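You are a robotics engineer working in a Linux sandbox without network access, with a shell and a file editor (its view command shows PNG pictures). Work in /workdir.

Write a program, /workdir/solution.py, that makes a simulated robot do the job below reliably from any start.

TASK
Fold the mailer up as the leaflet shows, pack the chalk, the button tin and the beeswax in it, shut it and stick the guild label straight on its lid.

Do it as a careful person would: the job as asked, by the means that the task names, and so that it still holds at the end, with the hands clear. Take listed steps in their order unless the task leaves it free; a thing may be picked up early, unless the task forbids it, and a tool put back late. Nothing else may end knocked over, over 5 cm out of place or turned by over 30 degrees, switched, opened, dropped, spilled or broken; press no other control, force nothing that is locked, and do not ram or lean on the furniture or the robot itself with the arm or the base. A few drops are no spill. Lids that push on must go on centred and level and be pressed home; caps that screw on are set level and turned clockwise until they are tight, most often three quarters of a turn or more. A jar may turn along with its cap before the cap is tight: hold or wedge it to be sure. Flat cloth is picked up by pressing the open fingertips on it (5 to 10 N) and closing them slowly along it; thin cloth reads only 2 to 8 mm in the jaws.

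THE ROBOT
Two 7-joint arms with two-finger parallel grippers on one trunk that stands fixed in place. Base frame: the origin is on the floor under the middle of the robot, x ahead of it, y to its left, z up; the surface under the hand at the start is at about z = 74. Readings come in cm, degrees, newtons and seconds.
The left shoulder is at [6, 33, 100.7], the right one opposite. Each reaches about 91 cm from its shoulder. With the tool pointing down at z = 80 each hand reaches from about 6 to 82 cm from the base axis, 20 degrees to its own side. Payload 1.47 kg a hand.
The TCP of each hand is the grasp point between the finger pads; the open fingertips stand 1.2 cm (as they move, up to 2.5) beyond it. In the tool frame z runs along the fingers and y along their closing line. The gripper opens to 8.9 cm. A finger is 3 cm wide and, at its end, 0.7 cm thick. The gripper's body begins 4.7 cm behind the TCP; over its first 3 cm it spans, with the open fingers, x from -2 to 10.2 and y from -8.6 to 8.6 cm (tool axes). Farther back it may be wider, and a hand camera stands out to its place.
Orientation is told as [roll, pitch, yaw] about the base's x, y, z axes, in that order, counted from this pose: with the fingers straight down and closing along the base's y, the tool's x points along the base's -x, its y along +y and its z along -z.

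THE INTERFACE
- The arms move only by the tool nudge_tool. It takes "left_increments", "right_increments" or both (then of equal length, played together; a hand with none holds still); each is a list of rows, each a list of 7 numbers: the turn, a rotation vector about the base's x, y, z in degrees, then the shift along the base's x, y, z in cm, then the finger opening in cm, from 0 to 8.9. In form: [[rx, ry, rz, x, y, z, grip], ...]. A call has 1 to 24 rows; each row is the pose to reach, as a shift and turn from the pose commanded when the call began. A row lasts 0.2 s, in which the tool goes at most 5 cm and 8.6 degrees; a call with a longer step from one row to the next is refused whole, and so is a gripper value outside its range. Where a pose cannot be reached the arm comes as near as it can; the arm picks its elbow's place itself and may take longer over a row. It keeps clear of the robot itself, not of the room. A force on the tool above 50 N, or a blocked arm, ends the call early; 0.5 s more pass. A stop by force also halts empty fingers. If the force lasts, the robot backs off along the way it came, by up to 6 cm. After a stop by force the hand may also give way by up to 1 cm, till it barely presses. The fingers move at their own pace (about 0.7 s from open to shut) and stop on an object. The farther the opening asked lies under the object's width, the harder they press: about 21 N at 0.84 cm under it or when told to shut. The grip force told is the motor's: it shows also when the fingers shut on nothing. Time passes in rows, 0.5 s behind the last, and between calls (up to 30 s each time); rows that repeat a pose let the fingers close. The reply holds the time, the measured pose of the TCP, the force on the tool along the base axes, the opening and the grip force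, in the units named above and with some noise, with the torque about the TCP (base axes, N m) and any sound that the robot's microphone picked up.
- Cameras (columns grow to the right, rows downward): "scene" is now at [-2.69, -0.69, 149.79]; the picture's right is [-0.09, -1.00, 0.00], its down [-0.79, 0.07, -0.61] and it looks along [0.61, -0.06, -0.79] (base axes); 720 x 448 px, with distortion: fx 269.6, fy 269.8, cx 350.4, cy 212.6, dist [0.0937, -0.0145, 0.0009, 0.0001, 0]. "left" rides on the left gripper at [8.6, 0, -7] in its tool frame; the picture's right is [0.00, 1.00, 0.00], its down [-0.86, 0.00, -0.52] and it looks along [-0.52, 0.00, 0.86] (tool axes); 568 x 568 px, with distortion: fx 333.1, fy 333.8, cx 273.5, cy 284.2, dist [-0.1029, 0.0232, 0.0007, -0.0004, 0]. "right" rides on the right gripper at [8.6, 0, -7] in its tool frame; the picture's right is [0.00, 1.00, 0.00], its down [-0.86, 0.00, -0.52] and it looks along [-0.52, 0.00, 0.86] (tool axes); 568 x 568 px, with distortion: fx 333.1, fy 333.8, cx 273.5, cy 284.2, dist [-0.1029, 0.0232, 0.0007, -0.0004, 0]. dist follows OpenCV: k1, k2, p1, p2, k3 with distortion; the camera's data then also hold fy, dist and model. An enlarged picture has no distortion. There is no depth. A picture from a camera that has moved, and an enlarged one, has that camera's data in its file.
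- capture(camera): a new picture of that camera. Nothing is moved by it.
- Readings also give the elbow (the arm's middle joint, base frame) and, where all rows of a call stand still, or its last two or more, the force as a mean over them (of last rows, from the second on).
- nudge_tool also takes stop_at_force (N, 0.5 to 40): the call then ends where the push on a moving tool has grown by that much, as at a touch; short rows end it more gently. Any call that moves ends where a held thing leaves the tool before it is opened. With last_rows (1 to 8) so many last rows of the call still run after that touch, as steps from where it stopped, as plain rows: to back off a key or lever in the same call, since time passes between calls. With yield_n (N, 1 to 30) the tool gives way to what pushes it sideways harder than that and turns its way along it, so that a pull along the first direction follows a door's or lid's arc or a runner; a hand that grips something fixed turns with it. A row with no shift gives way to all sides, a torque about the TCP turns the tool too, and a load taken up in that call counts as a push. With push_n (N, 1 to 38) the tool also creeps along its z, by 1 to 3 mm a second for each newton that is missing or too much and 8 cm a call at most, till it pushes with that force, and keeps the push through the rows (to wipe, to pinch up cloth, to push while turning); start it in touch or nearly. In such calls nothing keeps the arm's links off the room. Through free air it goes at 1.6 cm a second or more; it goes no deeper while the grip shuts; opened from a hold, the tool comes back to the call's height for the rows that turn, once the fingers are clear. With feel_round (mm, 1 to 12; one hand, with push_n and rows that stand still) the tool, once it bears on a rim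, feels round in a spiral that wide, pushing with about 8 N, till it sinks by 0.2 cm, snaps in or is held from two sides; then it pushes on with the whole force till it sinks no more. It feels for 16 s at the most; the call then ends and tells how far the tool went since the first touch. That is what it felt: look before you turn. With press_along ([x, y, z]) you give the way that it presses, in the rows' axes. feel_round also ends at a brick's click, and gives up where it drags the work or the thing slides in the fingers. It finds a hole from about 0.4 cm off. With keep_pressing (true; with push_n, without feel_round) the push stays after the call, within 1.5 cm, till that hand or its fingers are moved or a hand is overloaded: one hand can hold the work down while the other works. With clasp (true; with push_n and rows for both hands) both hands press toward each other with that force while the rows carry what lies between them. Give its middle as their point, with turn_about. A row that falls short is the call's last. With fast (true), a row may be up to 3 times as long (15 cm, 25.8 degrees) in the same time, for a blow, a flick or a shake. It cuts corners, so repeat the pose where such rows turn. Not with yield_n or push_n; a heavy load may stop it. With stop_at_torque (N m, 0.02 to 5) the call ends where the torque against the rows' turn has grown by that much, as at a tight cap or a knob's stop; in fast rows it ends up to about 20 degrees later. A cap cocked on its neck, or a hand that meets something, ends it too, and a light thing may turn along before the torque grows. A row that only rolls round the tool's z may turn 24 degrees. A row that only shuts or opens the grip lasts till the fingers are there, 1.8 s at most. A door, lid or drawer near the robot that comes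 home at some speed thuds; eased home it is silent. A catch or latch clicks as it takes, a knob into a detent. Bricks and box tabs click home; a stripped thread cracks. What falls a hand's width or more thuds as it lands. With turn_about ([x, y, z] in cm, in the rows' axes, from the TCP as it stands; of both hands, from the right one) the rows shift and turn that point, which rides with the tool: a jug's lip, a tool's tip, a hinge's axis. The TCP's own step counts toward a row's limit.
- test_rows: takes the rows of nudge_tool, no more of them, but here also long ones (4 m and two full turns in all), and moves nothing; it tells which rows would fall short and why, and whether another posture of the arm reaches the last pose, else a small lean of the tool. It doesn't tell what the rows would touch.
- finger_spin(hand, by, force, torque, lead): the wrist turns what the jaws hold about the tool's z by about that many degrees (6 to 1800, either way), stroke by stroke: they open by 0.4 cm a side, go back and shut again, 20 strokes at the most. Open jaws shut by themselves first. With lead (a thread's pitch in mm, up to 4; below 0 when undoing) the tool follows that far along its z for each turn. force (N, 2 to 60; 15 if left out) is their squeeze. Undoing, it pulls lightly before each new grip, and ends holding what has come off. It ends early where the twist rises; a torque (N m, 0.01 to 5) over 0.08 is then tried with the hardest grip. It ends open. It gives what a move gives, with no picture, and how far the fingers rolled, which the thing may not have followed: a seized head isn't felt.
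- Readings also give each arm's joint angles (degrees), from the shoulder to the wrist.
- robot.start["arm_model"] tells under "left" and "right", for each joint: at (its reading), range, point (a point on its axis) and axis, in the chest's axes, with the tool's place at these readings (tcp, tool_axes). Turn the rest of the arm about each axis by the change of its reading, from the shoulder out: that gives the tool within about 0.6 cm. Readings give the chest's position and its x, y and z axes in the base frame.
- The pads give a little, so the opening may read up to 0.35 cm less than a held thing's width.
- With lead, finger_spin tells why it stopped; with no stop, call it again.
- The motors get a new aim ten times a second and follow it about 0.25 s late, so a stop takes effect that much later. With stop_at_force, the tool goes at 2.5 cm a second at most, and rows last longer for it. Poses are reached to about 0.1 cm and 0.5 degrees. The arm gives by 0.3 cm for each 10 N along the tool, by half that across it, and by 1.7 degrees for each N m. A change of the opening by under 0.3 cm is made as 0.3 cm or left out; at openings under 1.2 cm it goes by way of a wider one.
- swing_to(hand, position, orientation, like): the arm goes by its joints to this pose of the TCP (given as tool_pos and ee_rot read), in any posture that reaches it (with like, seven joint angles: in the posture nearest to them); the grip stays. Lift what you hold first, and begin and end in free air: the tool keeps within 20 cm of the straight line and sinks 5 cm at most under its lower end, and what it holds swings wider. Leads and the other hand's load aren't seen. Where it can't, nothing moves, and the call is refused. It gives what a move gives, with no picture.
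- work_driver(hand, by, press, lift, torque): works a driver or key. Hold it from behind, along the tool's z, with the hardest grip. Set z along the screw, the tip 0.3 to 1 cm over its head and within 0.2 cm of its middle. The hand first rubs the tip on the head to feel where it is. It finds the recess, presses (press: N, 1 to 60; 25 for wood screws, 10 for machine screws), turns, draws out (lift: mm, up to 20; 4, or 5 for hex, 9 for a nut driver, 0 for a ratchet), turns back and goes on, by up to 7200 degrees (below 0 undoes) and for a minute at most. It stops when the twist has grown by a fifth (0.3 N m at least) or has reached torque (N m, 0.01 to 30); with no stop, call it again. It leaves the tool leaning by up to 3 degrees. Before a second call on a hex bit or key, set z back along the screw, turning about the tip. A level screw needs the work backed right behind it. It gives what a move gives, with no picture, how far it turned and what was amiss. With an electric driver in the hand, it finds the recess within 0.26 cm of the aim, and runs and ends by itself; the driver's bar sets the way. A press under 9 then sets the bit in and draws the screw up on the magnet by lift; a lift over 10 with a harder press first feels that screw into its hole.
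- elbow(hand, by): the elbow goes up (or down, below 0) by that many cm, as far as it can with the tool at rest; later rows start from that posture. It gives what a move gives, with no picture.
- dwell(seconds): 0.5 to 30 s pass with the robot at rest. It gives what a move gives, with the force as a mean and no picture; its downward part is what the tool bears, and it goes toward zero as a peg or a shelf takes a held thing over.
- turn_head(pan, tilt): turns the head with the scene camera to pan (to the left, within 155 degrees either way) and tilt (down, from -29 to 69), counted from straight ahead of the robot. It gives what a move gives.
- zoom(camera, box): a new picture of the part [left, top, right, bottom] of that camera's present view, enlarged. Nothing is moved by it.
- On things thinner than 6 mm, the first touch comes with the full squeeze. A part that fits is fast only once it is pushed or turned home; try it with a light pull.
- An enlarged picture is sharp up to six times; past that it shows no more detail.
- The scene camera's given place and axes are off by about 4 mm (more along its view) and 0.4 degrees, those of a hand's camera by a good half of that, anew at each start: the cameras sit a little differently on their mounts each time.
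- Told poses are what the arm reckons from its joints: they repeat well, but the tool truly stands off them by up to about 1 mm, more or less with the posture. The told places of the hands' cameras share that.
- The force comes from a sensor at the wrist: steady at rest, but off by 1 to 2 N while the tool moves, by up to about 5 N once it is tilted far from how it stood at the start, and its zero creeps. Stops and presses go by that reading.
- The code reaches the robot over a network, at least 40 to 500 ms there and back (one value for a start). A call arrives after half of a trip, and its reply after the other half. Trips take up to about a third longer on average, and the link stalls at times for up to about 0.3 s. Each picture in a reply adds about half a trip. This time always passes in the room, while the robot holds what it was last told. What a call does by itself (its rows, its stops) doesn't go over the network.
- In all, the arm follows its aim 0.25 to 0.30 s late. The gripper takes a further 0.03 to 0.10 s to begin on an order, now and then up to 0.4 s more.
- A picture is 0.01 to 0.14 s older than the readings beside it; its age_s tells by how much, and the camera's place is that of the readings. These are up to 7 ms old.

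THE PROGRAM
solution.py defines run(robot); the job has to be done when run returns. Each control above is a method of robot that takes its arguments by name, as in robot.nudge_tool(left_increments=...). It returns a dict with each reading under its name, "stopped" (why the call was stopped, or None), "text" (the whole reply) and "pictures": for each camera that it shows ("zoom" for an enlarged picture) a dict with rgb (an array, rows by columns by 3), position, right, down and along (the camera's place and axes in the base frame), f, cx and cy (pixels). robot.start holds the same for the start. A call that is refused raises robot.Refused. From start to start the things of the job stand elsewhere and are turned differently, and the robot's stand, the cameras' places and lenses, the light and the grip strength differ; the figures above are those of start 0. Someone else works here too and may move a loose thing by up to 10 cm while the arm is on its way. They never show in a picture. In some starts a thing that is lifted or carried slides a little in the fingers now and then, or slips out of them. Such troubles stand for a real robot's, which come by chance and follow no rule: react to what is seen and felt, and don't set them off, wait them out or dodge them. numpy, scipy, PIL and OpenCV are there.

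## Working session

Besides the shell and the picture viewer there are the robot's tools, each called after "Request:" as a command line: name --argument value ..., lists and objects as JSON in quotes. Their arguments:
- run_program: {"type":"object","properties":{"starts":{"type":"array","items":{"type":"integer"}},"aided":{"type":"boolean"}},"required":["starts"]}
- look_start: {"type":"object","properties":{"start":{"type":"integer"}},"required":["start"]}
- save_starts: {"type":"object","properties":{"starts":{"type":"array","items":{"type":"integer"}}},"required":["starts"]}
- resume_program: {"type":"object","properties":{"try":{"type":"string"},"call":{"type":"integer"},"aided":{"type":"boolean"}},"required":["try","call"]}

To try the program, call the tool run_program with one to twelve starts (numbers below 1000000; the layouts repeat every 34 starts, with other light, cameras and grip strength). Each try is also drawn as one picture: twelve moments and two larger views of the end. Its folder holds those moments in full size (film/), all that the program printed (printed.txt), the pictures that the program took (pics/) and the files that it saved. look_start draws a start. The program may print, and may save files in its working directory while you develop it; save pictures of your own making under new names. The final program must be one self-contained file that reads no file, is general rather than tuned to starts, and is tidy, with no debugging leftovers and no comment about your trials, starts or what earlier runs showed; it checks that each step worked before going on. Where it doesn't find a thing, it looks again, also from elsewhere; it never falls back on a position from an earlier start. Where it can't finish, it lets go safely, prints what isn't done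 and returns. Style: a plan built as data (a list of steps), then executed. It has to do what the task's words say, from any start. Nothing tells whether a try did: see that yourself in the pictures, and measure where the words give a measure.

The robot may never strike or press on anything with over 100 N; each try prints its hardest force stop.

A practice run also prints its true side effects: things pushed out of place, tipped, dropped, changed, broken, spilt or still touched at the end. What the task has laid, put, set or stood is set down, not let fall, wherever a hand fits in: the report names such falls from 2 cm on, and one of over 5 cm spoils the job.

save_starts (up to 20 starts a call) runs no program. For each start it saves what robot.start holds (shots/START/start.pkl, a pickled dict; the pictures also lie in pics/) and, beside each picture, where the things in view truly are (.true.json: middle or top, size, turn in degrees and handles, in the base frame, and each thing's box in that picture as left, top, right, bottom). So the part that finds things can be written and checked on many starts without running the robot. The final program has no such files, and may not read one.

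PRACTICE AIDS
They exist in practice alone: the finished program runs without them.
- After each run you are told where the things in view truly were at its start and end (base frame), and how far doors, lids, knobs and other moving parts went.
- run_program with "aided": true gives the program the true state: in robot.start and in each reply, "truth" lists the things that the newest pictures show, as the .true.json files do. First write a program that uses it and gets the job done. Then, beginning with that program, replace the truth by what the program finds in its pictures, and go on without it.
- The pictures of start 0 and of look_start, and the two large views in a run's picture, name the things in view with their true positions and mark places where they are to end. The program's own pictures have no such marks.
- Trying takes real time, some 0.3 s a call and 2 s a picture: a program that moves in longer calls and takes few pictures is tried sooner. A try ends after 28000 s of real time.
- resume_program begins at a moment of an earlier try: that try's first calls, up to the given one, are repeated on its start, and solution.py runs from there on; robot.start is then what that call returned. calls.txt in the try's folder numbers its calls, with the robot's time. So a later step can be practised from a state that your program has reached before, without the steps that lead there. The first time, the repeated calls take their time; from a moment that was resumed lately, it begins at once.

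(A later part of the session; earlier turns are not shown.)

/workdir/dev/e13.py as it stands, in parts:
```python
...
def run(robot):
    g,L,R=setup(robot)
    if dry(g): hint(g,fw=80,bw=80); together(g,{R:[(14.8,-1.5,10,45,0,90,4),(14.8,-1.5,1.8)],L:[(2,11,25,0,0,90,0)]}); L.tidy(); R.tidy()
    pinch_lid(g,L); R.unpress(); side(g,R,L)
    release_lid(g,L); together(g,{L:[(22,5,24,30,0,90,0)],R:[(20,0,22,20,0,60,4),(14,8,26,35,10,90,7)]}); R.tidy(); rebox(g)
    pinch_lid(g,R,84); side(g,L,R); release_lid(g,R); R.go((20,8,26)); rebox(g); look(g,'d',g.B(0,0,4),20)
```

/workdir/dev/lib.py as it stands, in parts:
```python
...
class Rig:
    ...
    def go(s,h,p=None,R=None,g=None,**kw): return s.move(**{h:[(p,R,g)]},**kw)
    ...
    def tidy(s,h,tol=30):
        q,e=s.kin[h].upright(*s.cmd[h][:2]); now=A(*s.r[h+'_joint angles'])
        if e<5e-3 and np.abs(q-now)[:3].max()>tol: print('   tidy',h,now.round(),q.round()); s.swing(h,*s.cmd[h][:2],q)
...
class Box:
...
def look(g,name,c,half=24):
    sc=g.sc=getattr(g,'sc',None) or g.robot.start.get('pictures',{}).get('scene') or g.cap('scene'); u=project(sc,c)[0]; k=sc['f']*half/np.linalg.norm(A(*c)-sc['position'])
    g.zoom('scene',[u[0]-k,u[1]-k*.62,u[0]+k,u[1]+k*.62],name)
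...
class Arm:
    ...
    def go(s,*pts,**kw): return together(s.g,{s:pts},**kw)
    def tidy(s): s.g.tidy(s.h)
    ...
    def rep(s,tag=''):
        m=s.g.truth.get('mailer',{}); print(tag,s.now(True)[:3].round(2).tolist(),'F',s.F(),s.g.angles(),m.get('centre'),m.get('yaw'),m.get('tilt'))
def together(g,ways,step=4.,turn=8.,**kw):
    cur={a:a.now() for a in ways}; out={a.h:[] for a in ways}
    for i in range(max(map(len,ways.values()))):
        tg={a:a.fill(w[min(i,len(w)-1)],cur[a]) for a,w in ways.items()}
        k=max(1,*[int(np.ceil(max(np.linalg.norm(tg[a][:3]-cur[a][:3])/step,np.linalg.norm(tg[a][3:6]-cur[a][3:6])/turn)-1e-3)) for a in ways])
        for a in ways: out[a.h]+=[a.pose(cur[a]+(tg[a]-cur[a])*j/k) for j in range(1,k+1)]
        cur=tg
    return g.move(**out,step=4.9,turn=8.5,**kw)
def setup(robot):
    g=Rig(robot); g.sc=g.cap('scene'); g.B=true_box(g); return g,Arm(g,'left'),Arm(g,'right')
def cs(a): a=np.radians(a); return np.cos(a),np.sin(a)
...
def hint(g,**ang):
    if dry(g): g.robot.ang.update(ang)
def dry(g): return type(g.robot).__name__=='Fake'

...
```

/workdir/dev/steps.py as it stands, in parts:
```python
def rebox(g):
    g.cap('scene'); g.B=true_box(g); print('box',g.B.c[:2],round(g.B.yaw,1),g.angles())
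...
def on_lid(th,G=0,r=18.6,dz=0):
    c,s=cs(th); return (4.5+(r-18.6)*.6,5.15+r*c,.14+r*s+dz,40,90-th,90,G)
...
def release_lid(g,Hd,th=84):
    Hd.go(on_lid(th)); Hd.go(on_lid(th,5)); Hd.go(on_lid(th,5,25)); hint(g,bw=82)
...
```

```bash
cd /workdir; cat dev/steps.py; cat dev/e11.py; cat dev/e13.py
```

```text
def rebox(g):
    g.cap('scene'); g.B=true_box(g); print('box',g.B.c[:2],round(g.B.yaw,1),g.angles())
def pad_v(a,v,z,T,G,s):
    "inner pad edge of the finger on side s (along v) at (v,z); body leans T to that side"
    c,n=cs(T); return (a,v-s*G/2*c,z+G/2*n,0,s*T,90,G)
def pad_a(a,v,z,T,G,spin=0):
    c,n=cs(T); return (a-G/2*c,v,z+G/2*n,T,0,spin,G)
def on_front(th,G=0,r=3.2,base=0,dz=0):
    "finger tips on the front wall (folded th) with the base raised by base about the back hinge"
    c,s=cs(th); v,z=-10.3-r*c,r*s; C,S=cs(base)
    return (4+(r-3.2)*.6,5.15+v*C+z*S,.14-v*S+z*C+dz,36,th-90+base,90,G)
def pinch_front(g,Hd,th=80):
    Hd.go(on_front(th,4.5,9.5),on_front(th,4.5),step=3); Hd.go(on_front(th)); Hd.rep('pinched front'); print(g.r[Hd.h+'_width'])
def release_front(g,Hd,th=80):
    Hd.go(on_front(th)); Hd.go(on_front(th,4.5)); Hd.go(on_front(th,4.5,10))
def set_back(g,W,Hd,top=50):
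    W.press(10)
    Hd.go(*[on_front(80,base=b) for b in range(5,top+1,5)]); Hd.rep('base up'); g.dwell(1.5)
    Hd.go(*[on_front(80,base=b) for b in range(top-5,24,-5)]); Hd.rep('base back')
    W.unpress(1.5); W.go((19,8.2,12)); Hd.go(*[on_front(80,base=b) for b in range(20,-1,-5)]); hint(g,bw=25); Hd.rep('base down')
def fold_front(g,W,top=143):
    a=4
    def face(v,z,t): c,s=cs(t); return (a,v-.65*c,z-.65*s,0,-t,90,0)
    def arc(th,r,t): c,s=cs(th); return face(-5.15-r*c-.14*s,.14+r*s-.14*c,t)
    def cam(th,d,t,pre=0):
        c,s=cs(th); C,S=cs(t); r=6.1-pre; return face(-5.15-r*c-.14*s+d*S-.62*C,.14+r*s-.14*c-d*C-.62*S,t)
    W.go((a,-14.5,4,0,-28,90,0),cam(0,3.2,28,-1.2))
    W.go(cam(0,3.2,28,0),cam(0,3.1,28,.3),cam(4,2.9,28,.3),cam(10,2.7,28,.3),cam(20,2.4,28,.3),cam(30,2.1,28,.2),step=.6); hint(g,fw=30); W.rep('front 30')
    W.go(cam(40,1.8,27),cam(50,1.8,26),cam(60,1.8,25),*[arc(t,4.5,25) for t in (70,80,90,100,110)],arc(120,4.5,30),arc(130,4.5,35),arc(top,4.5,35),step=1); hint(g,fw=top); W.rep('front over')
    g.dwell(3); hint(g,fw=83); W.go(arc(120,4.7,30),arc(100,4.7,25),arc(80,4.7,25),(a,-9,5),(a,-10,14,0,0)); W.rep('front done')
def fold_back(g,W,top=155):
    a=2
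    def edge(th,d=2.8): c,s=cs(th); return pad_v(a,5.15+21.55*c,21.55*s-d,0,8.9,1)
    def arc(th,r,t): c,s=cs(th); C,S=cs(t); return (a,5.15+r*c+.14*s+.65*C,.14+r*s-.14*c-.65*S,0,t,90,0)
    W.go(pad_v(a,26.6,8,0,8.9,1),pad_v(a,26.6,3.6,0,8.9,1)); W.rep('behind')
    W.go(*[edge(t) for t in range(18,110,10)],step=3); hint(g,bw=100); W.rep('back 100')
    hint(g,bw=52); W.go(*[edge(t) for t in (95,80,65,52)],pad_v(5,21.8,15,0,8.9,1),pad_v(5,21.8,19.5,0,8.9,1),(5,22.3,18.5,0,-3,90,0),(5,22.3,18.5),(5,22.5,12.5,0,0)); W.rep('behind again')
    W.go(*[(a,5.15+21.55*cs(t)[0]+1.27,21.55*cs(t)[1]-2.8) for t in (48,55,65,75,85)],arc(95,18.7,0),arc(105,18.7,5),arc(115,18.5,10),arc(120,16,15),arc(122,4.8,20),step=3); hint(g,bw=122); W.rep('back 122'); need(g,bw=110)
    W.go(arc(132,4.6,20),arc(142,4.6,20),arc(top,4.6,20),step=1); hint(g,bw=145); W.rep('back over')
    g.dwell(3); hint(g,bw=125); W.go(arc(140,4.7,20),arc(125,4.8,20),arc(121,16,15),arc(115,18.5,10),arc(100,18.7,0),arc(80,18.7,0),(a,11,25)); hint(g,bw=82); W.rep('back done')
def on_lid(th,G=0,r=18.6,dz=0):
    c,s=cs(th); return (4.5+(r-18.6)*.6,5.15+r*c,.14+r*s+dz,40,90-th,90,G)
def pinch_lid(g,Hd,th=80):
    Hd.go(on_lid(th,7,24),on_lid(th,7),step=3); Hd.go(on_lid(th)); Hd.go(on_lid(77,dz=-.1)); hint(g,bw=77); Hd.rep('lid held'); print(g.r[Hd.h+'_width'])
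def release_lid(g,Hd,th=84):
    Hd.go(on_lid(th)); Hd.go(on_lid(th,5)); Hd.go(on_lid(th,5,25)); hint(g,bw=82)
def ear(g,W,s,top=150):
    "s=-1 front ear, +1 back ear"
    ha,hv=(8.9,5.45) if s<0 else (9.1,5.7); z=2.1 if s<0 else 1.85; r=3.3
    def at(e):
        c,n=cs(e); side=np.clip((90-e)/15,-1,1); lv=0 if s<0 else -np.interp(e,[45,110],[0,14])
        return (ha+r*c+.14*n+1.1,s*(hv-r*n+.14*c+.65*side),z,np.interp(e,[45,110],[48,44]) if s>0 else 42,lv,90,0)
    q=at(0); name=W.h[0]+('fe' if s<0 else 'be')
    W.go((17,s*2,7,*q[3:]),(18,s*9,6),(q[0],s*9,z))
    hint(g,**{name:top}); W.go(*[at(e) for e in range(0,top+1,15)]); W.rep('ear over')
    g.dwell(3); hint(g,**{name:84}); W.go(*[at(e) for e in (135,115,95,75)],(15,s*2.5,3),(17,s*2,7)); W.rep('ear done'); need(g,**{name:60})
def fold_side(g,W,Hd):
    n=W.h[0]; V=-1.6
    def face(a,z,t): c,s=cs(t); return (a+.65*c,V,z-.65*s,t,0,0,0)
    def edge(th,d=2.4):
        t=np.interp(th,[15,60],[45,0]); o=np.interp(t,[0,8],[1.27,1.6]); c,s=cs(th); C,S=cs(t); return (9.3+13*c-d*S+o*C,V*(1-t/45),max(.14+13*s-d*C-o*S,1.4),t,0,t*2,0)
    together(g,{Hd:[on_lid(80),on_lid(76,dz=6.5)],W:[(26,0,5,45,0,90,0),(25,0,1.4)]})
    W.go((21.5,0,1.4)); W.rep('under')
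    Hd.go(on_lid(80),on_lid(86),on_lid(91,dz=-.15),step=2); hint(g,bw=90,**{n+'ow':12,n+'wt':4,n+'iw':4}); W.rep('on finger')
    W.go(*[edge(t) for t in (20,25,30,37,45,52,60,70,80,88)],face(8.2,10.7,0),step=2); hint(g,**{n+'ow':90,n+'wt':15,n+'iw':10}); W.rep('outer up'); need(g,**{n+'ow':60})
    def roll(p,t,r=4.3): c,s=cs(p); return face(9.3-.65*cs(max(0,90-p))[0]-r*s+.14*c,6.3+.65*max(c,0)+r*c+.14*s,t)
    W.go(roll(30,0),roll(45,0),roll(60,0),roll(75,0),(4.4,V,6.5,0,0,0,0),step=1); hint(g,**{n+'wt':60,n+'iw':30}); W.rep('inner level')
    def jaw(ai,ao,z): return ((ai+ao)/2,V,z,0,0,0,ao-ai)
    W.go(jaw(4.4,5.4,6.6),jaw(4.4,8,6.6),jaw(4.4,11,6.6),jaw(4.4,11,6.6)); W.rep('opened')
    W.go(jaw(4.5,10.7,5.6),jaw(4.6,10,4.7),jaw(5,9.6,3.8),jaw(5.6,9.5,3),jaw(6.4,9.5,2.4),step=.5); hint(g,**{n+'wt':90,n+'iw':60}); W.rep('down')
    W.go(jaw(7.2,9.5,2.1),jaw(7.9,9.5,2),(8.98,V,2,0,0,0,0),(8.98,V,2,0,0,0,0),(8.98,V,2,0,0,0,0)); hint(g,**{n+'iw':90}); W.rep('pinched'); print(g.r[W.h+'_width'])
    W.go((8.98,V,1.4),step=.2); W.rep('seated'); look(g,n+'seat',g.B(0,0,4),16)
    W.go((8.98,V,1.6,0,0,0,3.5),(8.98,V,1.6),(8.98,V,1.6),(8.98,V,9)); W.rep('free')
def run(robot):
    g,L,R=setup(robot); k=variant(2)
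    if not dry(g):
        g.B=Box((52.87,1.6),-90.4)
        w=[(18,7.5,14,0,0,0,0)]; together(g,{L:w,R:w}); L.tidy(); R.tidy(); w=[(18,7.5,.5),(18,7.5,0)]; together(g,{L:w,R:w})
        w=[(18,-.3,0),(18,.2,0),(18,.2,12)]; together(g,{L:w,R:w},step=1.2); rebox(g)
    together(g,{R:[(7,2,8,0,35,0,4),(-3,1.4,1)],L:[(12,-13,10,0,-7,90,0),(8,-13,8)]})
    R.press(26); fold_front(g,L,(143,158)[k]); L.go((22,-8,14)); rebox(g); R.unpress()
    together(g,{R:[(4,2,12,10,10,30),(10,-4,13,30,-10,90,4.5)],L:[(20,2,14,20,0,90,0),(14,8.2,10,35,0)]}); R.tidy(); L.tidy()
    pinch_front(g,R); L.go((5,8.2,1.6,40)); set_back(g,L,R); release_front(g,R); rebox(g)
    together(g,{R:[(14.8,-1.5,10,45,0,90,4),(14.8,-1.5,1.8)],L:[(18,18,16,0,0,90,8.9),(8,24,14)]})
    R.press(22); fold_back(g,L,(152,160)[k]); L.go((18,11,25)); rebox(g); look(g,'a',g.B(0,0,4),22); L.tidy(); R.unpress()
    together(g,{R:[(14,-3,12,30,-10,90,4.5)],L:[(22,0,18,30,0,90,0)]}); R.tidy(); pinch_front(g,R); R.go(on_front(90,dz=-.1)); hint(g,fw=90); rebox(g)
    ear(g,L,-1); ear(g,L,1); rebox(g); look(g,'b',g.B(0,0,4),22)
    L.go((24,0,10,45,0,90,0)); L.tidy(); fold_side(g,L,R); L.go((20,0,14)); rebox(g); look(g,'c',g.B(0,0,4),22)
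def side(g,W,Hd):
    W.go((22,0,14,30,0,90,0)); W.tidy(); rebox(g); ear(g,W,-1); ear(g,W,1)
    W.go((24,0,10,45,0,90,0)); fold_side(g,W,Hd); W.go((18,-2,14)); rebox(g); look(g,W.h+'c',g.B(0,0,4),20)
def run(robot):
    g,L,R=setup(robot)
    if dry(g): hint(g,fw=80,bw=80); together(g,{R:[(14.8,-1.5,10,45,0,90,4),(14.8,-1.5,1.8)],L:[(2,11,25,0,0,90,0)]}); L.tidy(); R.tidy()
    pinch_lid(g,L); R.unpress(); side(g,R,L)
    release_lid(g,L); together(g,{L:[(22,5,24,30,0,90,0)],R:[(20,0,22,20,0,60,4),(14,8,26,35,10,90,7)]}); R.tidy(); rebox(g)
    pinch_lid(g,R,84); side(g,L,R); release_lid(g,R); R.go((20,8,26)); rebox(g); look(g,'d',g.B(0,0,4),20)
```

```bash
cd /workdir; cat dev/geo.py dev/dry dev/mk dev/pr dev/sheet dev/util.py; ls runs; cat runs/030_start36/printed.txt; ls runs/030_start36 runs/030_start36/*/ | head -80; cat runs/030_start36/calls.txt | tail -70
```

```text
import sys; sys.path.insert(0,'/workdir/dev')
from lib import *
def hand_boxes(g):
    "(name, centre, half, R) in the tool frame"
    t=tip_len(g); I=np.eye(3); out=[]
    for s in (-1,1):
        out+=[('pad',A(0,s*(g/2+.325),t-2),A(1.6,.325,2),I),('back',A(0,s*(g/2+.96),t-3),A(.8,.31,2.15),I)]
        a=A(0,s*(g/2+1.3),t-4.7); b=A(0,s*2.0,-7.7)
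        def link(a,b,w,hx): 
            z=unit(b-a); return ('link',(a+b)/2,A(hx,w,np.linalg.norm(b-a)/2+w*.6),np.column_stack([[1,0,0],np.cross(z,[1,0,0]),z]))
        c=A(0,s*(g/2+4.3),t-6.3)
        out+=[link(a,b,.55,1.6),link(a,c,.7,.9),link(c,A(0,s*3.5,-9.2),.7,.9)]
    out+=[('palm',A(0,0,-7.2),A(2.6,4.6,2.5),I),('body',A(0,0,-12),A(3.6,3.9,3),I),('cam',A(9.6,0,-8.7),A(2.1,2.1,1.4),ry(-31)),
          ('stalk',A(6.3,0,-11.5),A(3.6,1.5,.6),ry(-25)),('bbox',A(-4.7,0,-11.5),A(1.3,2,2.5),I),('wrist',A(0,0,-22),A(3.9,3.9,7),I)]
    return out
CUBE=np.array([[x,y,z] for x in np.linspace(-1,1,5) for y in np.linspace(-1,1,5) for z in np.linspace(-1,1,5) if max(abs(x),abs(y),abs(z))==1])
def world(p,R,g): return [(n,p+R@c,h,R@Q) for n,c,h,Q in hand_boxes(g)]
def cloud(bs): return np.vstack([(CUBE*h)@Q.T+c for n,c,h,Q in bs]),np.repeat([b[0] for b in bs],len(CUBE))
def dist(bs,X,names=None,skip=()):
    best=(99,'','')
    for n,c,h,Q in bs:
        if n in skip: continue
        d=np.abs((X-c)@Q)-h; d=np.linalg.norm(np.maximum(d,0),axis=1)+np.minimum(d.max(1),0); i=d.argmin()
        if d[i]<best[0]: best=(round(float(d[i]),1),n,str(names[i]) if names is not None else '')
    return best
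def poly_pts(P,d=.35):
    P=np.array(P,float); lo,hi=P.min(0),P.max(0); G=np.array([[x,y] for x in np.arange(lo[0],hi[0],.7) for y in np.arange(lo[1],hi[1],.7)])
    G=G[[cv2.pointPolygonTest(P.astype(np.float32),tuple(map(float,q)),False)>=0 for q in G]]
    E=[a+(b-a)*t for a,b in zip(P,np.roll(P,-1,0)) for t in np.arange(0,1,d/max(np.linalg.norm(b-a),d))]
    return np.vstack([G,E])
PAN={'fw':(None,(0,-5.15),(-1,0),[(-9,-5.15),(9,-5.15),(9,-11.25),(-9,-11.25)]),'bw':(None,(0,5.15),(1,0),[(-9.1,5.15),(9.1,5.15),(9.1,11.3),(-9.1,11.3)]),
 'lid':('bw',(0,11.3),(1,0),[(-8.3,11.3),(8.3,11.3),(8.3,21.3),(-8.3,21.3)]),'tuck':('lid',(0,21.3),(1,0),[(-7.8,21.3),(7.8,21.3),(7.8,25.3),(6.3,26.8),(-6.3,26.8),(-7.8,25.3)])}
for n,s in (('l',-1),('r',1)):
    m=lambda P:[(s*u,v) for u,v in P]; ax=(0,-s)
    PAN[n+'fe']=('fw',(s*8.9,0),ax,m([(8.9,-5.5),(13.5,-5.5),(13.9,-5.9),(13.9,-9.55),(11.4,-11),(8.9,-11.1)]))
    PAN[n+'be']=('bw',(s*9.1,0),ax,m([(9.1,5.5),(13.5,5.5),(13.9,5.9),(13.9,9.55),(11.4,11),(9.1,11.1)]))
    PAN[n+'ow']=(None,(s*9.3,0),ax,m([(9.3,-5.3),(15.45,-5.3),(15.45,5.3),(9.3,5.3)]))
    PAN[n+'wt']=(n+'ow',(s*15.45,0),ax,m([(15.45,-5.1),(16.1,-5.1),(16.1,5.1),(15.45,5.1)]))
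    PAN[n+'iw']=(n+'wt',(s*16.1,0),ax,m([(16.1,-5),(22.1,-4.65),(22.1,-.95),(22.4,-.95),(22.4,.95),(22.1,.95),(22.1,4.65),(16.1,5)]))
    PAN[n+'lw']=('lid',(s*8.3,0),ax,m([(8.3,11.5),(10.5,12),(12.3,13.4),(13.5,15.8),(13.5,18.9),(8.4,20.5)]))
PTS={k:poly_pts(v[3]) for k,v in PAN.items()}
def fold(k,X,ang):
    while k:
        par,o,ax,_=PAN[k]; o=A(*o,.14); X=(X-o)@rv([*ax,0],ang.get(k,0)).T+o; k=par
    return X
def panels(B,ang):
    X=[fold(k,np.c_[P,np.full(len(P),.14)],ang) for k,P in PTS.items()]
    return np.vstack(X)@B.R.T+B.c,np.repeat(list(PTS),[len(x) for x in X])
def draw(B,ang,hands,name='/tmp/s.png',sc=9):
    X,_=panels(B,ang); sets=[(X,(200,150,255))]+[(cloud(world(*h))[0],c) for h,c in zip(hands,((255,200,0),(0,255,0)))]
    ims=[]
    for i,j,o in ((0,1,25),(0,2,4),(1,2,4)):
        im=np.zeros((50*sc,54*sc,3),np.uint8)
        for P,c in sets:
            Q=(P-B.c)@B.R
            for x,y in zip((Q[:,i]+27)*sc,(50-o-Q[:,j])*sc): cv2.circle(im,(int(x),int(y)),1,c,-1)
        ims.append(im)
    cv2.imwrite(name,np.hstack(ims))
#!/usr/bin/env python3
"dry [x y yaw] : kinematic dry run of solution.py; prints clearances per call"
import sys,pickle,os; sys.path.insert(0,'/workdir/dev'); sys.path.insert(0,'/workdir')
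from geo import *
import geo
st=pickle.load(open('/workdir/shots/2/start.pkl','rb'))
class Fake:
    class Refused(Exception): pass
    dry=True
    def __init__(s,c,yaw):
        s.B=Box(c,yaw); s.k={h:Kin(ARM_MODEL[h],A(0,0,100.71)) for h in H}; s.q={h:np.radians(st[h+'_joint angles']) for h in H}
        s.p={h:[A(*st[h+'_tool_pos']),rpy(st[h+'_ee_rot']),8.87] for h in H}; s.t=0; s.n=0; s.ang={}; s.start=s.reply(); s.start['arm_model']=ARM_MODEL; s.tag=''
    def reply(s,**k):
        r=dict(clock=round(s.t,1),stopped=None,text='',pictures={c:st['pictures']['scene' if c=='zoom' else c] for c in ('scene','left','right','zoom')}); r['chest position']=[0,0,100.71]
        for h in H: r.update({h+'_tool_pos':list(s.p[h][0]),h+'_ee_rot':list(to_rpy(s.p[h][1])),h+'_width':s.p[h][2],h+'_ft_force':[0,0,0],h+'_grasp_force':0,h+'_wrist_torque':[0,0,0],h+'_joint angles':list(np.degrees(s.q[h]).round())})
        r['truth']=[dict(name='mailer',centre=list(s.B.c),yaw=s.B.yaw,tilt=0)]; return r
    def check(s,w,hs):
        bs={h:world(*s.p[h]) for h in H}; cl={h:cloud(bs[h]) for h in H}
        def low(k,v): w[k]=min(w.get(k,v),v)
        low('hh',min(dist(bs['left'],*cl['right']),dist(bs['right'],*cl['left'])))
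        X,N=panels(s.B,s.ang)
        for h in hs:
            m=~np.isin(cl[h][1],('pad','back')); i=cl[h][0][m,2].argmin(); low(h[0]+'table',(round(float(cl[h][0][m][i,2]-74),1),str(cl[h][1][m][i])))
            low(h[0]+'card',dist(bs[h],X,N,('pad','back')))
    def nudge_tool(s,**k):
        hs=[h for h in H if h+'_increments' in k]; p0={h:list(s.p[h]) for h in hs}; w={}; n=len(k[hs[0]+'_increments']); assert n<=24
        for i in range(n):
            for h in hs:
                r=k[h+'_increments'][i]; p=p0[h][0]+r[3:6]; R=Rot.from_rotvec(r[:3],degrees=True).as_matrix()@p0[h][1]
                assert np.linalg.norm(p-s.p[h][0])<=5.001
                s.p[h]=[p,R,r[6]]; q,e=s.k[h].track(p,R,s.q[h]); mg=np.degrees(np.minimum(q-s.k[h].lim[:,0],s.k[h].lim[:,1]-q)); j=np.degrees(np.abs(q-s.q[h]).max()); s.q[h]=q
                if e>6e-3: w[h[0]+'REACH']=(round(float(e*30),1),)
                if mg.min()<4: w[h[0]+'JOINT']=(int(mg.argmin()+1),round(mg.min()))
                if j>40: w[h[0]+'JUMP']=(round(j),)
            if i%2==0 or i==n-1: s.check(w,hs)
        s.t+=n*.2+.7; s.n+=1
        w={a:b for a,b in w.items() if a.upper()[1:]==a[1:] or b[0]<(2 if a=='hh' else 1)}
        if w: print(f'    #{s.n} t={s.t:.0f}',*[f'{a}{b}' for a,b in w.items()])
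        return s.reply()
    def swing_to(s,hand,position,orientation,like=None):
        s.p[hand][:2]=[A(*position),rpy(orientation)]; s.q[hand]=s.k[hand].ik(*s.p[hand][:2],np.radians(like) if like else s.q[hand])[0]; s.t+=4; s.n+=1; return s.reply()
    def dwell(s,seconds): s.t+=seconds+.5; s.n+=1; return s.reply()
    def capture(s,**k): s.t+=.5; s.n+=1; return s.reply()
    zoom=turn_head=capture
    def draw(s): draw(s.B,s.ang,[s.p[h] for h in H])
a=[float(x) for x in sys.argv[1:]] or [48.5,1.6,-90]
os.makedirs('/tmp/dry',exist_ok=True); os.chdir('/tmp/dry')
import solution
f=Fake(a[:2],a[2]); solution.Arm.rep=lambda s,tag='':print(tag) if tag!='' else None; solution.run(f); print('time',round(f.t),'calls',f.n)
#!/bin/bash
cd /workdir; cat dev/lib.py "$@" > solution.py; python3 -m py_compile solution.py && echo ok
#!/bin/bash
cd /workdir; d=$(ls -d runs/${1}* | tail -1); grep -v '^ *$' $d/printed.txt | cut -c1-${2:-260}
#!/usr/bin/env python3
import sys,glob,os; sys.path.insert(0,'/workdir/dev')
from util import *
a=sys.argv[1:]
d=sorted(glob.glob('/workdir/runs/*'))[-1]
if os.path.isdir('/workdir/runs/'+a[0]): d='/workdir/runs/'+a.pop(0)
elif a[0].isdigit() and len(a[0])==3: d=glob.glob('/workdir/runs/'+a.pop(0)+'_*')[0]
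cols,w=int(a[0]),int(a[1]); names=[]
for p in a[2:]: names+=sorted(glob.glob(d+'/'+p+'.png'))
sheet(names,'/tmp/s.png',cols,w); print(d,len(names))
import sys; sys.path.insert(0,'/workdir/dev')
from lib import *
def load(n):
    p=json.load(open(n+'.json')); p={k:(np.array(v) if isinstance(v,list) else v) for k,v in p.items()}; p['rgb']=cv2.imread(n+'.png')[:,:,::-1]; return p
def ortho(p,c,yaw,ur,vr,z,res=20):
    u=np.arange(ur[0],ur[1],1/res); v=np.arange(vr[1],vr[0],-1/res); U,V=np.meshgrid(u,v)
    X=np.stack([U,V,0*U],-1).reshape(-1,3)@rz(yaw).T+[c[0],c[1],z]
    q=project(p,X).reshape(*U.shape,2).astype(np.float32)
    return cv2.remap(np.ascontiguousarray(p['rgb'][:,:,::-1]),q[...,0],q[...,1],cv2.INTER_CUBIC)
def grid(im,ur,vr,res,stp=1):
    for u in range(int(ur[0]),int(ur[1])+1,stp):
        x=int((u-ur[0])*res); cv2.putText(im,str(u),(x-6,10),0,.35,(255,255,255))
        for v in range(int(vr[0]),int(vr[1])+1,stp):
            y=int((vr[1]-v)*res); cv2.circle(im,(x,y),1,(255,0,0) if u%5 or v%5 else (0,255,0),-1)
    for v in range(int(vr[0]),int(vr[1])+1,stp): cv2.putText(im,str(v),(0,int((vr[1]-v)*res)+4),0,.35,(255,255,255))
    return im
def sheet(names,out,cols=3,w=480):
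    ims=[]
    for n in names:
        im=cv2.imread(n); im=cv2.resize(im,(w,int(w*im.shape[0]/im.shape[1])),interpolation=cv2.INTER_AREA)
        cv2.putText(im,n.split('/')[-1][:-4],(4,16),0,.55,(0,255,255),2); ims.append(im)
    rows=[]
    for i in range(0,len(ims),cols):
        r=ims[i:i+cols]; h=max(x.shape[0] for x in r)
        r=[np.pad(x,((0,h-x.shape[0]),(0,0),(0,0))) for x in r]; r=np.hstack(r); rows.append(np.pad(r,((0,0),(0,cols*w-r.shape[1]),(0,0))))
    cv2.imwrite(out,np.vstack(rows))
003_start2
004_start2
005_start2
006_start2
007_start2
008_start2
009_start2
010_start2
011_start2
012_start2
013_start2
014_start2
015_start2
016_start2
017_start2
018_start2
019_start2
020_start2
021_start2
022_start2
023_start2
024_start2
024_start36
025_start2
026_start2
027_start2
027_start36
028_start2
028_start36
029_start36
030_start36
lid held [4.53, 9.37, 18.27] F [0.7 0.  1.2] bw=77 fw=78 llw=1 lid=0 rbe=-6 rfe=-17 [45.6, 1.3, 74.2] -89.0 0
0.28
box [45.6  1.3] -88.9 bw=76 lbe=-6 llw=1 lid=0 rbe=-6 rfe=-17
ear over [7.19, -3.0, 2.11] F [0.7 1.3 2.3] bw=76 fw=81 llw=1 lid=0 rbe=-6 rfe=143 [45.4, 1.4, 74.1] -89.0 0
ear done [16.95, -2.05, 7.05] F [-0.3  0.5  1.9] lbe=-6 llw=1 lid=0 rbe=-6 rfe=80 tf=1 [45.2, 1.3, 74.2] -89.0 0
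ear over [7.45, 3.23, 1.95] F [ 1.3 -0.2  1.7] bw=74 llw=1 lid=1 rbe=145 rfe=79 row=1 tf=2 [45.0, 1.6, 74.3] -89.0 1
ear done [17.01, 1.96, 7.04] F [-0.4  0.9  1.9] lbe=-6 llw=1 lid=1 rbe=83 rfe=79 rlw=1 row=1 tf=2 [44.9, 1.5, 74.2] -89.0 1
under [21.49, -0.06, 1.46] F [0.  0.6 2.2] bw=71 lbe=-6 llw=1 lid=-0 rbe=83 rfe=79 row=1 tf=-2 [46.4, 1.5, 79.7] -89.0 8
on finger [21.57, -0.05, 1.45] F [1.1 0.6 2.3] lbe=-6 llw=1 lid=1 rbe=83 rfe=79 riw=6 rlw=1 row=11 rwt=6 [45.9, 1.3, 74.2] -89.0 0
outer up [8.87, -1.67, 10.77] F [1.2 0.1 0. ] fw=78 llw=1 lid=2 rbe=90 rfe=90 riw=9 rlw=1 row=90 rwt=11 tf=-1 [45.8, 1.3, 74.2] -89.0 0
inner level [4.38, -1.57, 6.65] F [ 0.7 -0.1  2.3] bw=90 fw=78 lid=2 rbe=90 rfe=91 riw=38 rlw=1 row=90 rwt=53 tf=-1 [45.8, 1.3, 74.2] -89.0 0
opened [7.74, -1.59, 6.74] F [ 0.1 -0.2  1.8] fw=78 llw=1 lid=2 rbe=85 rfe=80 riw=35 rlw=1 row=32 rwt=74 tf=-1 [45.8, 1.3, 74.2] -89.0 0
down [7.84, -1.38, 2.81] F [-0.3  1.1  6.5] bw=91 fw=80 llw=1 rbe=96 rfe=106 riw=29 rlw=1 row=45 rwt=90 tf=-3 [46.3, 1.7, 74.2] -89.0 1
pinched [8.78, -1.46, 2.61] F [-0.3 -1.7 11.3] fw=80 llw=1 lid=3 rbe=86 rfe=86 riw=30 rlw=1 row=36 rwt=90 tf=-3 [46.2, 1.6, 74.2] -89.0 0
3.04
seated [8.55, -1.43, 2.56] F [-0.5 -5.7 20.6] fw=80 llw=1 lid=3 rbe=86 rfe=92 riw=30 rlw=1 row=38 rwt=90 tf=-3 [46.2, 1.6, 74.2] -89.0 0
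free [9.04, -1.6, 9.03] F [-0.4  0.   0.2] fw=81 llw=1 lid=2 rbe=87 rfe=80 riw=17 rlw=1 row=45 rwt=49 tf=-2 [46.1, 1.4, 74.2] -89.0 0
box [46.1  1.3] -88.5 lbe=-6 llw=1 lid=2 rbe=86 rfe=80 riw=12 rlw=1 row=37 rwt=39 tf=-2
box [46.   1.3] -88.3 lbe=-6 llw=1 lid=1 rbe=83 riw=12 rlw=1 row=37 rwt=39 tf=-1
lid held [4.53, 9.29, 18.27] F [-0.1  0.7  2.9] bw=76 llw=1 lid=1 rbe=83 rfe=79 riw=12 rlw=1 row=37 rwt=39 [45.9, 1.1, 74.2] -88.0 0
0.28
box [45.9  1.1] -88.3 bw=76 lbe=-6 lfe=-17 llw=1 lid=0 rbe=83 riw=12 rlw=1
ear over [7.18, -3.0, 2.06] F [0.7 0.6 0.2] bw=76 fw=80 lbe=-6 lfe=144 llw=1 rlw=1 [45.8, 1.0, 74.2] -88.0 0
ear done [17.04, -1.99, 7.03] F [ 0.3  0.1 -0.1] lbe=-6 lfe=81 llw=1 rbe=83 riw=12 rlw=1 tf=1 [45.8, 1.1, 74.2] -88.0 0
ear over [7.51, 3.08, 1.76] F [ 2.1 -1.4  0.7] bw=70 fw=80 lbe=150 lfe=81 llw=1 low=3 lwt=0 lid=3 rlw=1 tf=4 [44.4, -0.1, 74.6] -87.0 3
ear done [16.89, 2.26, 7.12] F [-0.  0.  0.] bw=70 lbe=85 lfe=81 llw=1 low=2 lwt=0 lid=2 rbe=83 rlw=1 tf=4 [44.4, 0.2, 74.5] -87.0 2
under [21.52, -0.07, 1.33] F [ 0.5 -0.3 -0.4] bw=71 lbe=85 lfe=81 llw=1 low=1 lwt=0 lid=-1 rbe=83 rlw=1 tf=-2 [46.6, 0.0, 79.6] -87.0 8
on finger [21.49, -0.08, 1.34] F [1.  0.2 0.3] lbe=85 lfe=81 liw=5 llw=1 low=10 lwt=6 lid=2 rbe=83 riw=12 rlw=1 [45.8, 0.3, 74.4] -88.0 1
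outer up [8.92, -1.67, 10.65] F [ 0.4 -0.4  0.4] bw=89 fw=79 lbe=90 lfe=89 liw=6 llw=1 low=90 lwt=10 lid=2 rlw=1 [45.8, 0.4, 74.4] -88.0 1
inner level [4.47, -1.65, 6.51] F [1.2 0.5 2.7] bw=89 fw=79 lbe=90 lfe=90 liw=33 llw=1 low=90 lwt=61 lid=2 rlw=1 [45.8, 0.4, 74.3] -88.0 1
opened [7.79, -1.74, 6.62] F [ 0.5 -0.6  1.6] bw=89 fw=80 lbe=85 lfe=81 liw=26 llw=1 low=37 lwt=75 lid=2 rlw=0 [45.7, 0.5, 74.3] -88.0 1
   >> stopped in row 10 (left hand): the force on the tool passed its limit at 56
force stop
runs/030_start36:
calls.txt
film
film.png
joints.txt
pics
printed.txt
rightc.json
rightc.png
rseat.json
rseat.png
solution.py

runs/030_start36/film/:
00_67s.png
01_80s.png
02_88s.png
03_97s.png
04_105s.png
05_121s.png
06_128s.png
07_145s.png
08_158s.png
09_175s.png
10_187s.png
11_205s.png

runs/030_start36/pics/:
062_scene.json
062_scene.png
069_scene.json
069_scene.png
093_zoom.json
093_zoom.png
096_scene.json
096_scene.png
097_zoom.json
097_zoom.png
102_scene.json
102_scene.png
107_scene.json
107_scene.png
30 64.9 s nudge_tool
31 66.1 s nudge_tool
32 67.2 s nudge_tool
33 67.3 s capture
34 70.6 s nudge_tool
35 70.7 s capture
36 72.7 s nudge_tool
37 75.1 s nudge_tool
38 79.6 s nudge_tool
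39 83.8 s nudge_tool
40 88.4 s nudge_tool
41 90.1 s nudge_tool
42 93.7 s dwell
43 96.7 s nudge_tool
44 96.8 s capture
45 99.4 s nudge_tool
46 100.8 s nudge_tool
47 101.7 s nudge_tool
48 102.5 s nudge_tool
49 104.7 s nudge_tool
50 104.9 s capture
51 107.1 s nudge_tool
52 110.0 s nudge_tool
53 113.6 s dwell
54 115.9 s nudge_tool
55 118.3 s nudge_tool
56 121.2 s nudge_tool
57 124.8 s dwell
58 127.0 s nudge_tool
59 128.1 s nudge_tool
60 129.7 s nudge_tool
61 130.5 s nudge_tool
62 132.4 s nudge_tool
63 137.6 s nudge_tool
64 140.3 s nudge_tool
65 141.8 s nudge_tool
66 145.1 s nudge_tool
67 146.8 s nudge_tool
68 148.0 s nudge_tool
69 148.1 s zoom
70 150.1 s nudge_tool
71 151.3 s nudge_tool
72 151.4 s capture
73 151.6 s zoom
74 152.6 s nudge_tool
75 153.9 s nudge_tool
76 155.0 s nudge_tool
77 158.2 s nudge_tool
78 158.4 s capture
79 160.5 s nudge_tool
80 161.9 s nudge_tool
81 162.8 s nudge_tool
82 164.0 s nudge_tool
83 164.1 s capture
84 166.2 s nudge_tool
85 169.1 s nudge_tool
86 172.7 s dwell
87 175.0 s nudge_tool
88 177.4 s nudge_tool
89 180.3 s nudge_tool
90 183.9 s dwell
91 186.9 s nudge_tool
92 188.0 s nudge_tool
93 189.4 s nudge_tool
94 190.2 s nudge_tool
95 192.1 s nudge_tool
96 198.2 s nudge_tool
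97 200.8 s nudge_tool
98 202.2 s nudge_tool
99 204.8 s nudge_tool
```

View /workdir/start0/pics/000_scene.png

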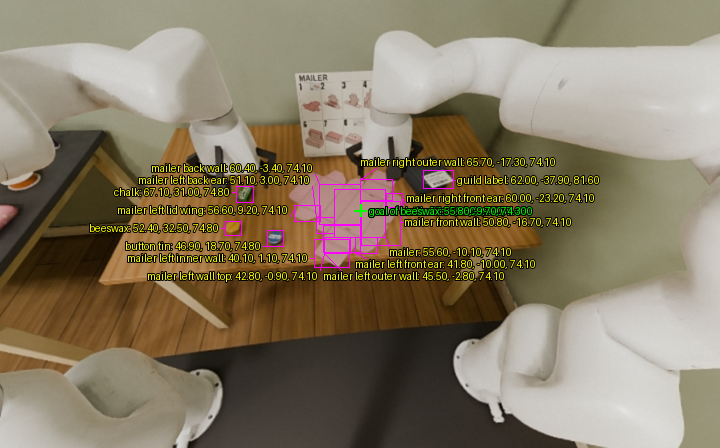

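```bash
cd /workdir; python3 - <<'E'
s=open('dev/steps.py').read()
i=s.index("    def roll(p,t,r=4.3)")
head=s[:i]
head+='''    roll_side(g,W)
def roll_side(g,W):
    n=W.h[0]; V=-1.6
    def jaw(ai,ao,z): return ((ai+ao)/2,V,z,0,0,0,ao-ai)
    def roll(p,G,r=4.3): c,s=cs(p); ai=9.95-.65*cs(max(0,90-p))[0]-r*s+.14*c; return jaw(ai,ai+G,6.3+.65*max(c,0)+r*c+.14*s)
    W.go(roll(30,0),roll(30,2.8),roll(30,5.6),roll(30,5.6),step=1.5); W.rep('opened')
    W.go(roll(45,5.6),roll(60,5.6),roll(75,5.6),jaw(4.6,10.2,6.6),jaw(4.5,10.1,5.6),step=1); hint(g,**{n+'wt':60,n+'iw':45}); W.rep('inner level')
    W.go(jaw(4.6,9.8,4.7),jaw(5,9.6,3.8),jaw(5.6,9.5,3),jaw(6.4,9.5,2.4),step=.5); hint(g,**{n+'wt':90,n+'iw':60}); W.rep('down')
    W.go(jaw(7.2,9.5,2.1),jaw(7.9,9.5,2),(8.98,V,2,0,0,0,0),(8.98,V,2,0,0,0,0),(8.98,V,2,0,0,0,0)); hint(g,**{n+'iw':90}); W.rep('pinched'); print(g.r[W.h+'_width'])
    W.go((8.98,V,1.4),step=.2); W.rep('seated'); look(g,n+'seat',g.B(0,0,4),16)
    W.go((8.98,V,1.6,0,0,0,3.5),(8.98,V,1.6),(8.98,V,1.6),(8.98,V,9)); W.rep('free')
'''
open('dev/steps.py','w').write(head)
open('dev/e14.py','w').write('''def run(robot):
    g,L,R=setup(robot); print(g.B.c,g.B.yaw); g.B=Box((45.6,1.3),-88.9)
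    roll_side(g,R); R.go((18,-2,14)); rebox(g); look(g,'c',g.B(0,0,4),16)
''')
E
dev/mk dev/steps.py dev/e14.py
```

```text
ok
```

Request:
resume_program --try "030_start36" --call 63 --aided true

```text
start 36: the program ran to its end; ended at 152 s after 11 calls; force stops 0; side effects: swap box flap is still touched; picture: runs/031_start36/film.png
truly, at the start (base frame, cm): mailer middle [52.9, 1.6, 74.1], turned -90.0 degrees; chalk middle [74.9, 25.7, 74.8], turned -118.0 degrees; mailer inside top [53.3, 1.6, 74.3], turned -90.0 degrees; button tin middle [59.6, 41.2, 74.8], turned 105.0 degrees; beeswax middle [65.1, 22.5, 74.8], turned -157.0 degrees; guild label middle [55.4, -39.6, 81.6], turned -74.0 degrees; mailer right front ear middle [44.7, -9.6, 74.1], turned to -0.0 degrees (shut 90.0, open 0.0); mailer right outer wall middle [52.8, -10.8, 74.1], turned to -0.0 degrees (shut 90.0, open 0.0); mailer right wall top middle [52.7, -14.2, 74.1], turned to -0.0 degrees (shut 90.0, open 0.0); mailer right inner wall middle [52.7, -17.5, 74.1], turned to -0.0 degrees (shut 90.0, open 0.0); mailer front wall middle [44.7, 1.6, 74.1], turned to 0.0 degrees (shut 90.0, open 0.0); mailer right back ear middle [60.8, -9.7, 74.1], turned to 0.0 degrees (shut 90.0, open 0.0); mailer left inner wall middle [53.0, 20.7, 74.1], turned to -0.0 degrees (shut 90.0, open 0.0); mailer left wall top middle [53.0, 17.4, 74.1], turned to -0.0 degrees (shut 90.0, open 0.0); mailer left front ear middle [44.9, 12.9, 74.1], turned to -0.0 degrees (shut 90.0, open 0.0); mailer back wall middle [61.1, 1.5, 74.1], turned to -0.0 degrees (shut 90.0, open 0.0)
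truly, at the end (base frame, cm): mailer middle [45.8, 1.2, 74.1], turned -89.0 degrees; mailer inside top [46.2, 1.2, 74.3], turned -89.0 degrees; button tin middle [59.6, 41.2, 74.8], turned 105.0 degrees; beeswax middle [65.1, 22.5, 74.8], turned -157.0 degrees; guild label middle [55.4, -39.6, 81.6], turned -74.0 degrees; mailer tuck flap middle [50.4, 1.3, 92.9], turned to -1.1 degrees (shut 90.0, open 0.0); mailer left lid wing middle [50.4, 11.7, 85.2], turned to 0.8 degrees (shut 90.0, open 0.0); mailer lid middle [50.7, 1.3, 85.2], turned to 1.5 degrees (shut 90.0, open 0.0); mailer right lid wing middle [50.8, -9.1, 85.2], turned to 0.7 degrees (shut 90.0, open 0.0); mailer right inner wall middle [46.0, -9.5, 81.1], turned to 60.2 degrees (shut 90.0, open 0.0); mailer right wall top middle [46.1, -12.0, 79.2], turned to 37.5 degrees (shut 90.0, open 0.0); mailer right outer wall middle [46.0, -10.1, 76.5], turned to 50.4 degrees (shut 90.0, open 0.0); mailer right front ear middle [42.5, -8.3, 77.4], turned to 79.5 degrees (shut 90.0, open 0.0); mailer right back ear middle [48.8, -7.9, 77.0], turned to 86.8 degrees (shut 90.0, open 0.0); mailer left back ear middle [50.9, 12.5, 77.1], turned to -5.8 degrees (shut 90.0, open 0.0); mailer back wall middle [50.9, 1.3, 77.2], turned to 90.8 degrees (shut 90.0, open 0.0)
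truly, parts that move: mailer right front ear turns from 90 (shut) to 0 (open) degrees: -0 at the start, -17.1 to 143.1 on the way, 79.5 at the end; mailer right outer wall turns from 90 (shut) to 0 (open) degrees: -0 at the start, -0.1 to 90.4 on the way, 50.4 at the end; mailer right wall top turns from 90 (shut) to 0 (open) degrees: -0 at the start, -0 to 70.1 on the way, 37.5 at the end; mailer right inner wall turns from 90 (shut) to 0 (open) degrees: -0 at the start, -0 to 111 on the way, 60.2 at the end; mailer front wall turns from 90 (shut) to 0 (open) degrees: 0 at the start, 0 to 80.6 on the way, 79.6 at the end; mailer right back ear turns from 90 (shut) to 0 (open) degrees: 0 at the start, -5.8 to 145.3 on the way, 86.8 at the end; mailer left inner wall turns from 90 (shut) to 0 (open) degrees: -0 at the start, -0 to -0 on the way, -0 at the end; mailer left wall top turns from 90 (shut) to 0 (open) degrees: -0 at the start, -0 to -0 on the way, -0 at the end
[45.8  1.3 74. ] -88.8542371618249
opened [10.2, -1.49, 10.87] F [-0.7 -0.4  3.3] bw=90 fw=78 llw=1 lid=2 rbe=89 rfe=88 riw=14 rlw=1 row=86 rwt=26 tf=-1 [45.8, 1.3, 74.2] -89.0 0
inner level [7.28, -1.48, 5.65] F [ 0.6 -0.   2.3] bw=90 fw=78 llw=1 lid=2 rbe=90 rfe=91 riw=49 rlw=1 row=90 rwt=55 tf=-1 [45.8, 1.3, 74.2] -89.0 0
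down [7.96, -1.48, 2.51] F [1.9 0.1 4.2] bw=91 fw=79 llw=1 lid=2 rbe=90 rfe=94 riw=82 rlw=1 row=90 rwt=70 tf=-1 [45.9, 1.3, 74.2] -89.0 0
pinched [8.93, -1.47, 2.24] F [ 1.4 -1.2  7.8] bw=91 fw=79 llw=1 lid=2 rbe=90 rfe=90 riw=111 rlw=1 row=90 rwt=69 tf=-1 [45.9, 1.4, 74.2] -89.0 0
0.92
seated [8.94, -1.46, 2.23] F [ 4.4 -4.  18.5] bw=91 fw=79 llw=1 lid=2 rbe=90 rfe=90 riw=111 rlw=1 row=90 rwt=69 tf=-1 [45.9, 1.4, 74.2] -89.0 0
free [8.95, -1.53, 8.99] F [-0.1  0.1  0.3] bw=91 fw=80 llw=1 lid=2 rbe=87 rfe=80 riw=60 rlw=1 row=51 rwt=38 tf=-1 [45.8, 1.2, 74.1] -89.0 0
box [45.8  1.2] -88.9 bw=91 lbe=-6 llw=1 lid=2 rbe=87 rfe=80 riw=60 rlw=1 row=50 rwt=38 tf=-1
```

```bash
cd /workdir; dev/sheet 2 800 rseat c; grep -i -E "click|sound|heard" -r runs/031_start36/printed.txt | head; ls runs/031_start36/film
```

```text
/workdir/runs/031_start36 2
00_94s.png
01_99s.png
02_105s.png
03_114s.png
04_121s.png
05_128s.png
06_128s.png
07_138s.png
08_138s.png
09_146s.png
10_151s.png
11_152s.png
```

View /tmp/s.png

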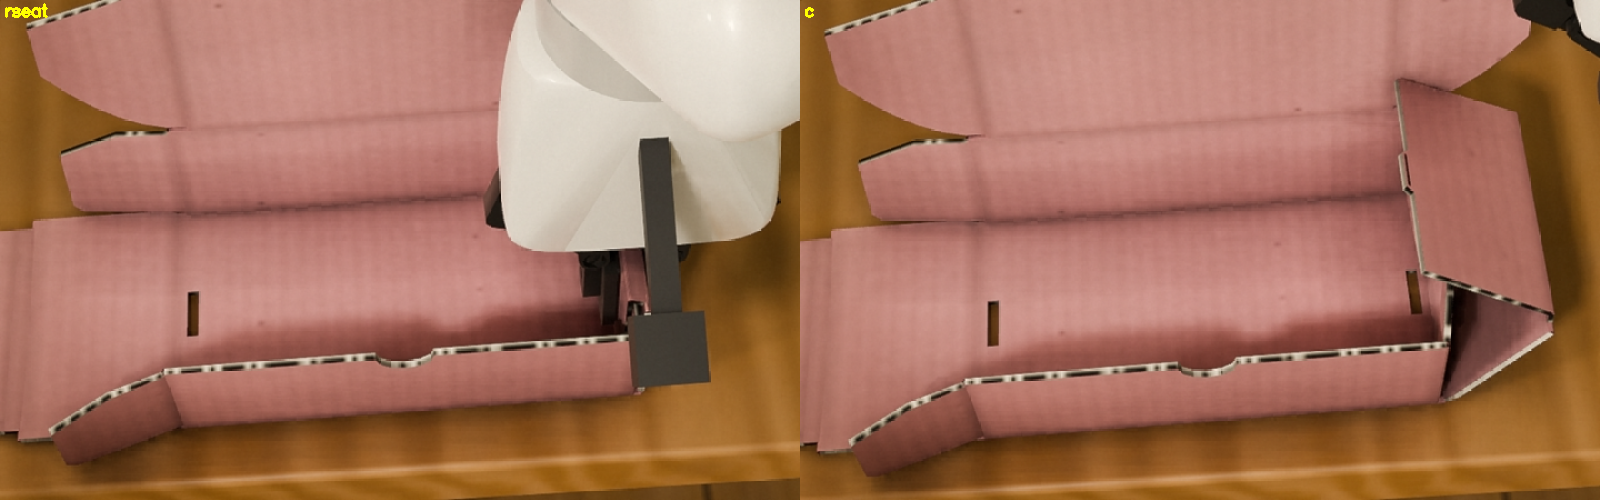

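```bash
cd /workdir; tail -13 runs/031_start36/calls.txt; cat > dev/e15.py <<'E'
def run(robot):
    g,L,R=setup(robot); print(g.B.c,g.B.yaw); g.B=Box((45.8,1.3),-88.9); V=-1.6; W=R
    if dry(g): hint(g,fw=80,bw=90); together(g,{R:[(8.98,V,2.2,0,0,0,0)],L:[on_lid(91)]}); L.tidy(); R.tidy()
    g.cmd['right'][2]=0
    release_lid(g,L,91); L.rep('released')
    L.go((12,-2,24,15,0,45,0),(5,-9,12,0,0,0,0),(4.5,-9,4.5)); L.rep('front')
    L.go((4.5,-7.6,4.5),(4.5,-6.9,4.5),step=.4); L.rep('pushed'); look(g,'a',g.B(4,0,4),14)
    W.go((8.98,V,2.2,0,0,0,1.6),(8.98,V,2.2,0,0,0,1.6),(8.98,V,2.2,0,0,0,1.6)); W.rep('loose')
    W.go((8.98,V,2.2,0,0,0,0),(8.98,V,2.2,0,0,0,0),(8.98,V,2.2,0,0,0,0)); W.rep('again'); print(g.r[W.h+'_width'])
    W.go((8.98,V,1.4),step=.2); W.rep('seated'); print(g.r[W.h+'_width'])
    W.go((8.98,V,1.8,0,0,0,3.5),(8.98,V,1.8),(8.98,V,1.8),(8.98,V,9)); W.rep('free')
    together(g,{R:[(18,-2,14)],L:[(5,-9,5),(18,-5,14)]}); rebox(g); look(g,'c',g.B(0,0,4),16)
E
dev/mk dev/steps.py dev/e15.py; dev/dry 45.8 1.3 -89
```

```text
62 132.4 s nudge_tool
63 137.6 s nudge_tool
64 137.8 s capture
65 139.3 s nudge_tool
66 141.9 s nudge_tool
67 144.2 s nudge_tool
68 145.9 s nudge_tool
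69 147.1 s nudge_tool
70 147.3 s zoom
71 149.1 s nudge_tool
72 151.2 s nudge_tool
73 151.3 s capture
74 151.5 s zoom
ok
[45.8  1.3 74. ] -89.0
    #2 t=4 rcard(0.4, 'link', 'tuck')
   tidy left [120. -12. -99. 127.  39.  42. -98.] [  17.    3.    0.  125.   52.   50. -106.]
   tidy right [ -35.   45.   72.  126.  -56.   53. -109.] [  33.   16.    0.  131.    0.   34. -148.]
released
front
pushed
loose
again
0.0
seated
0.0
free
box [45.8  1.3] -89.0 
time 30 calls 17
```

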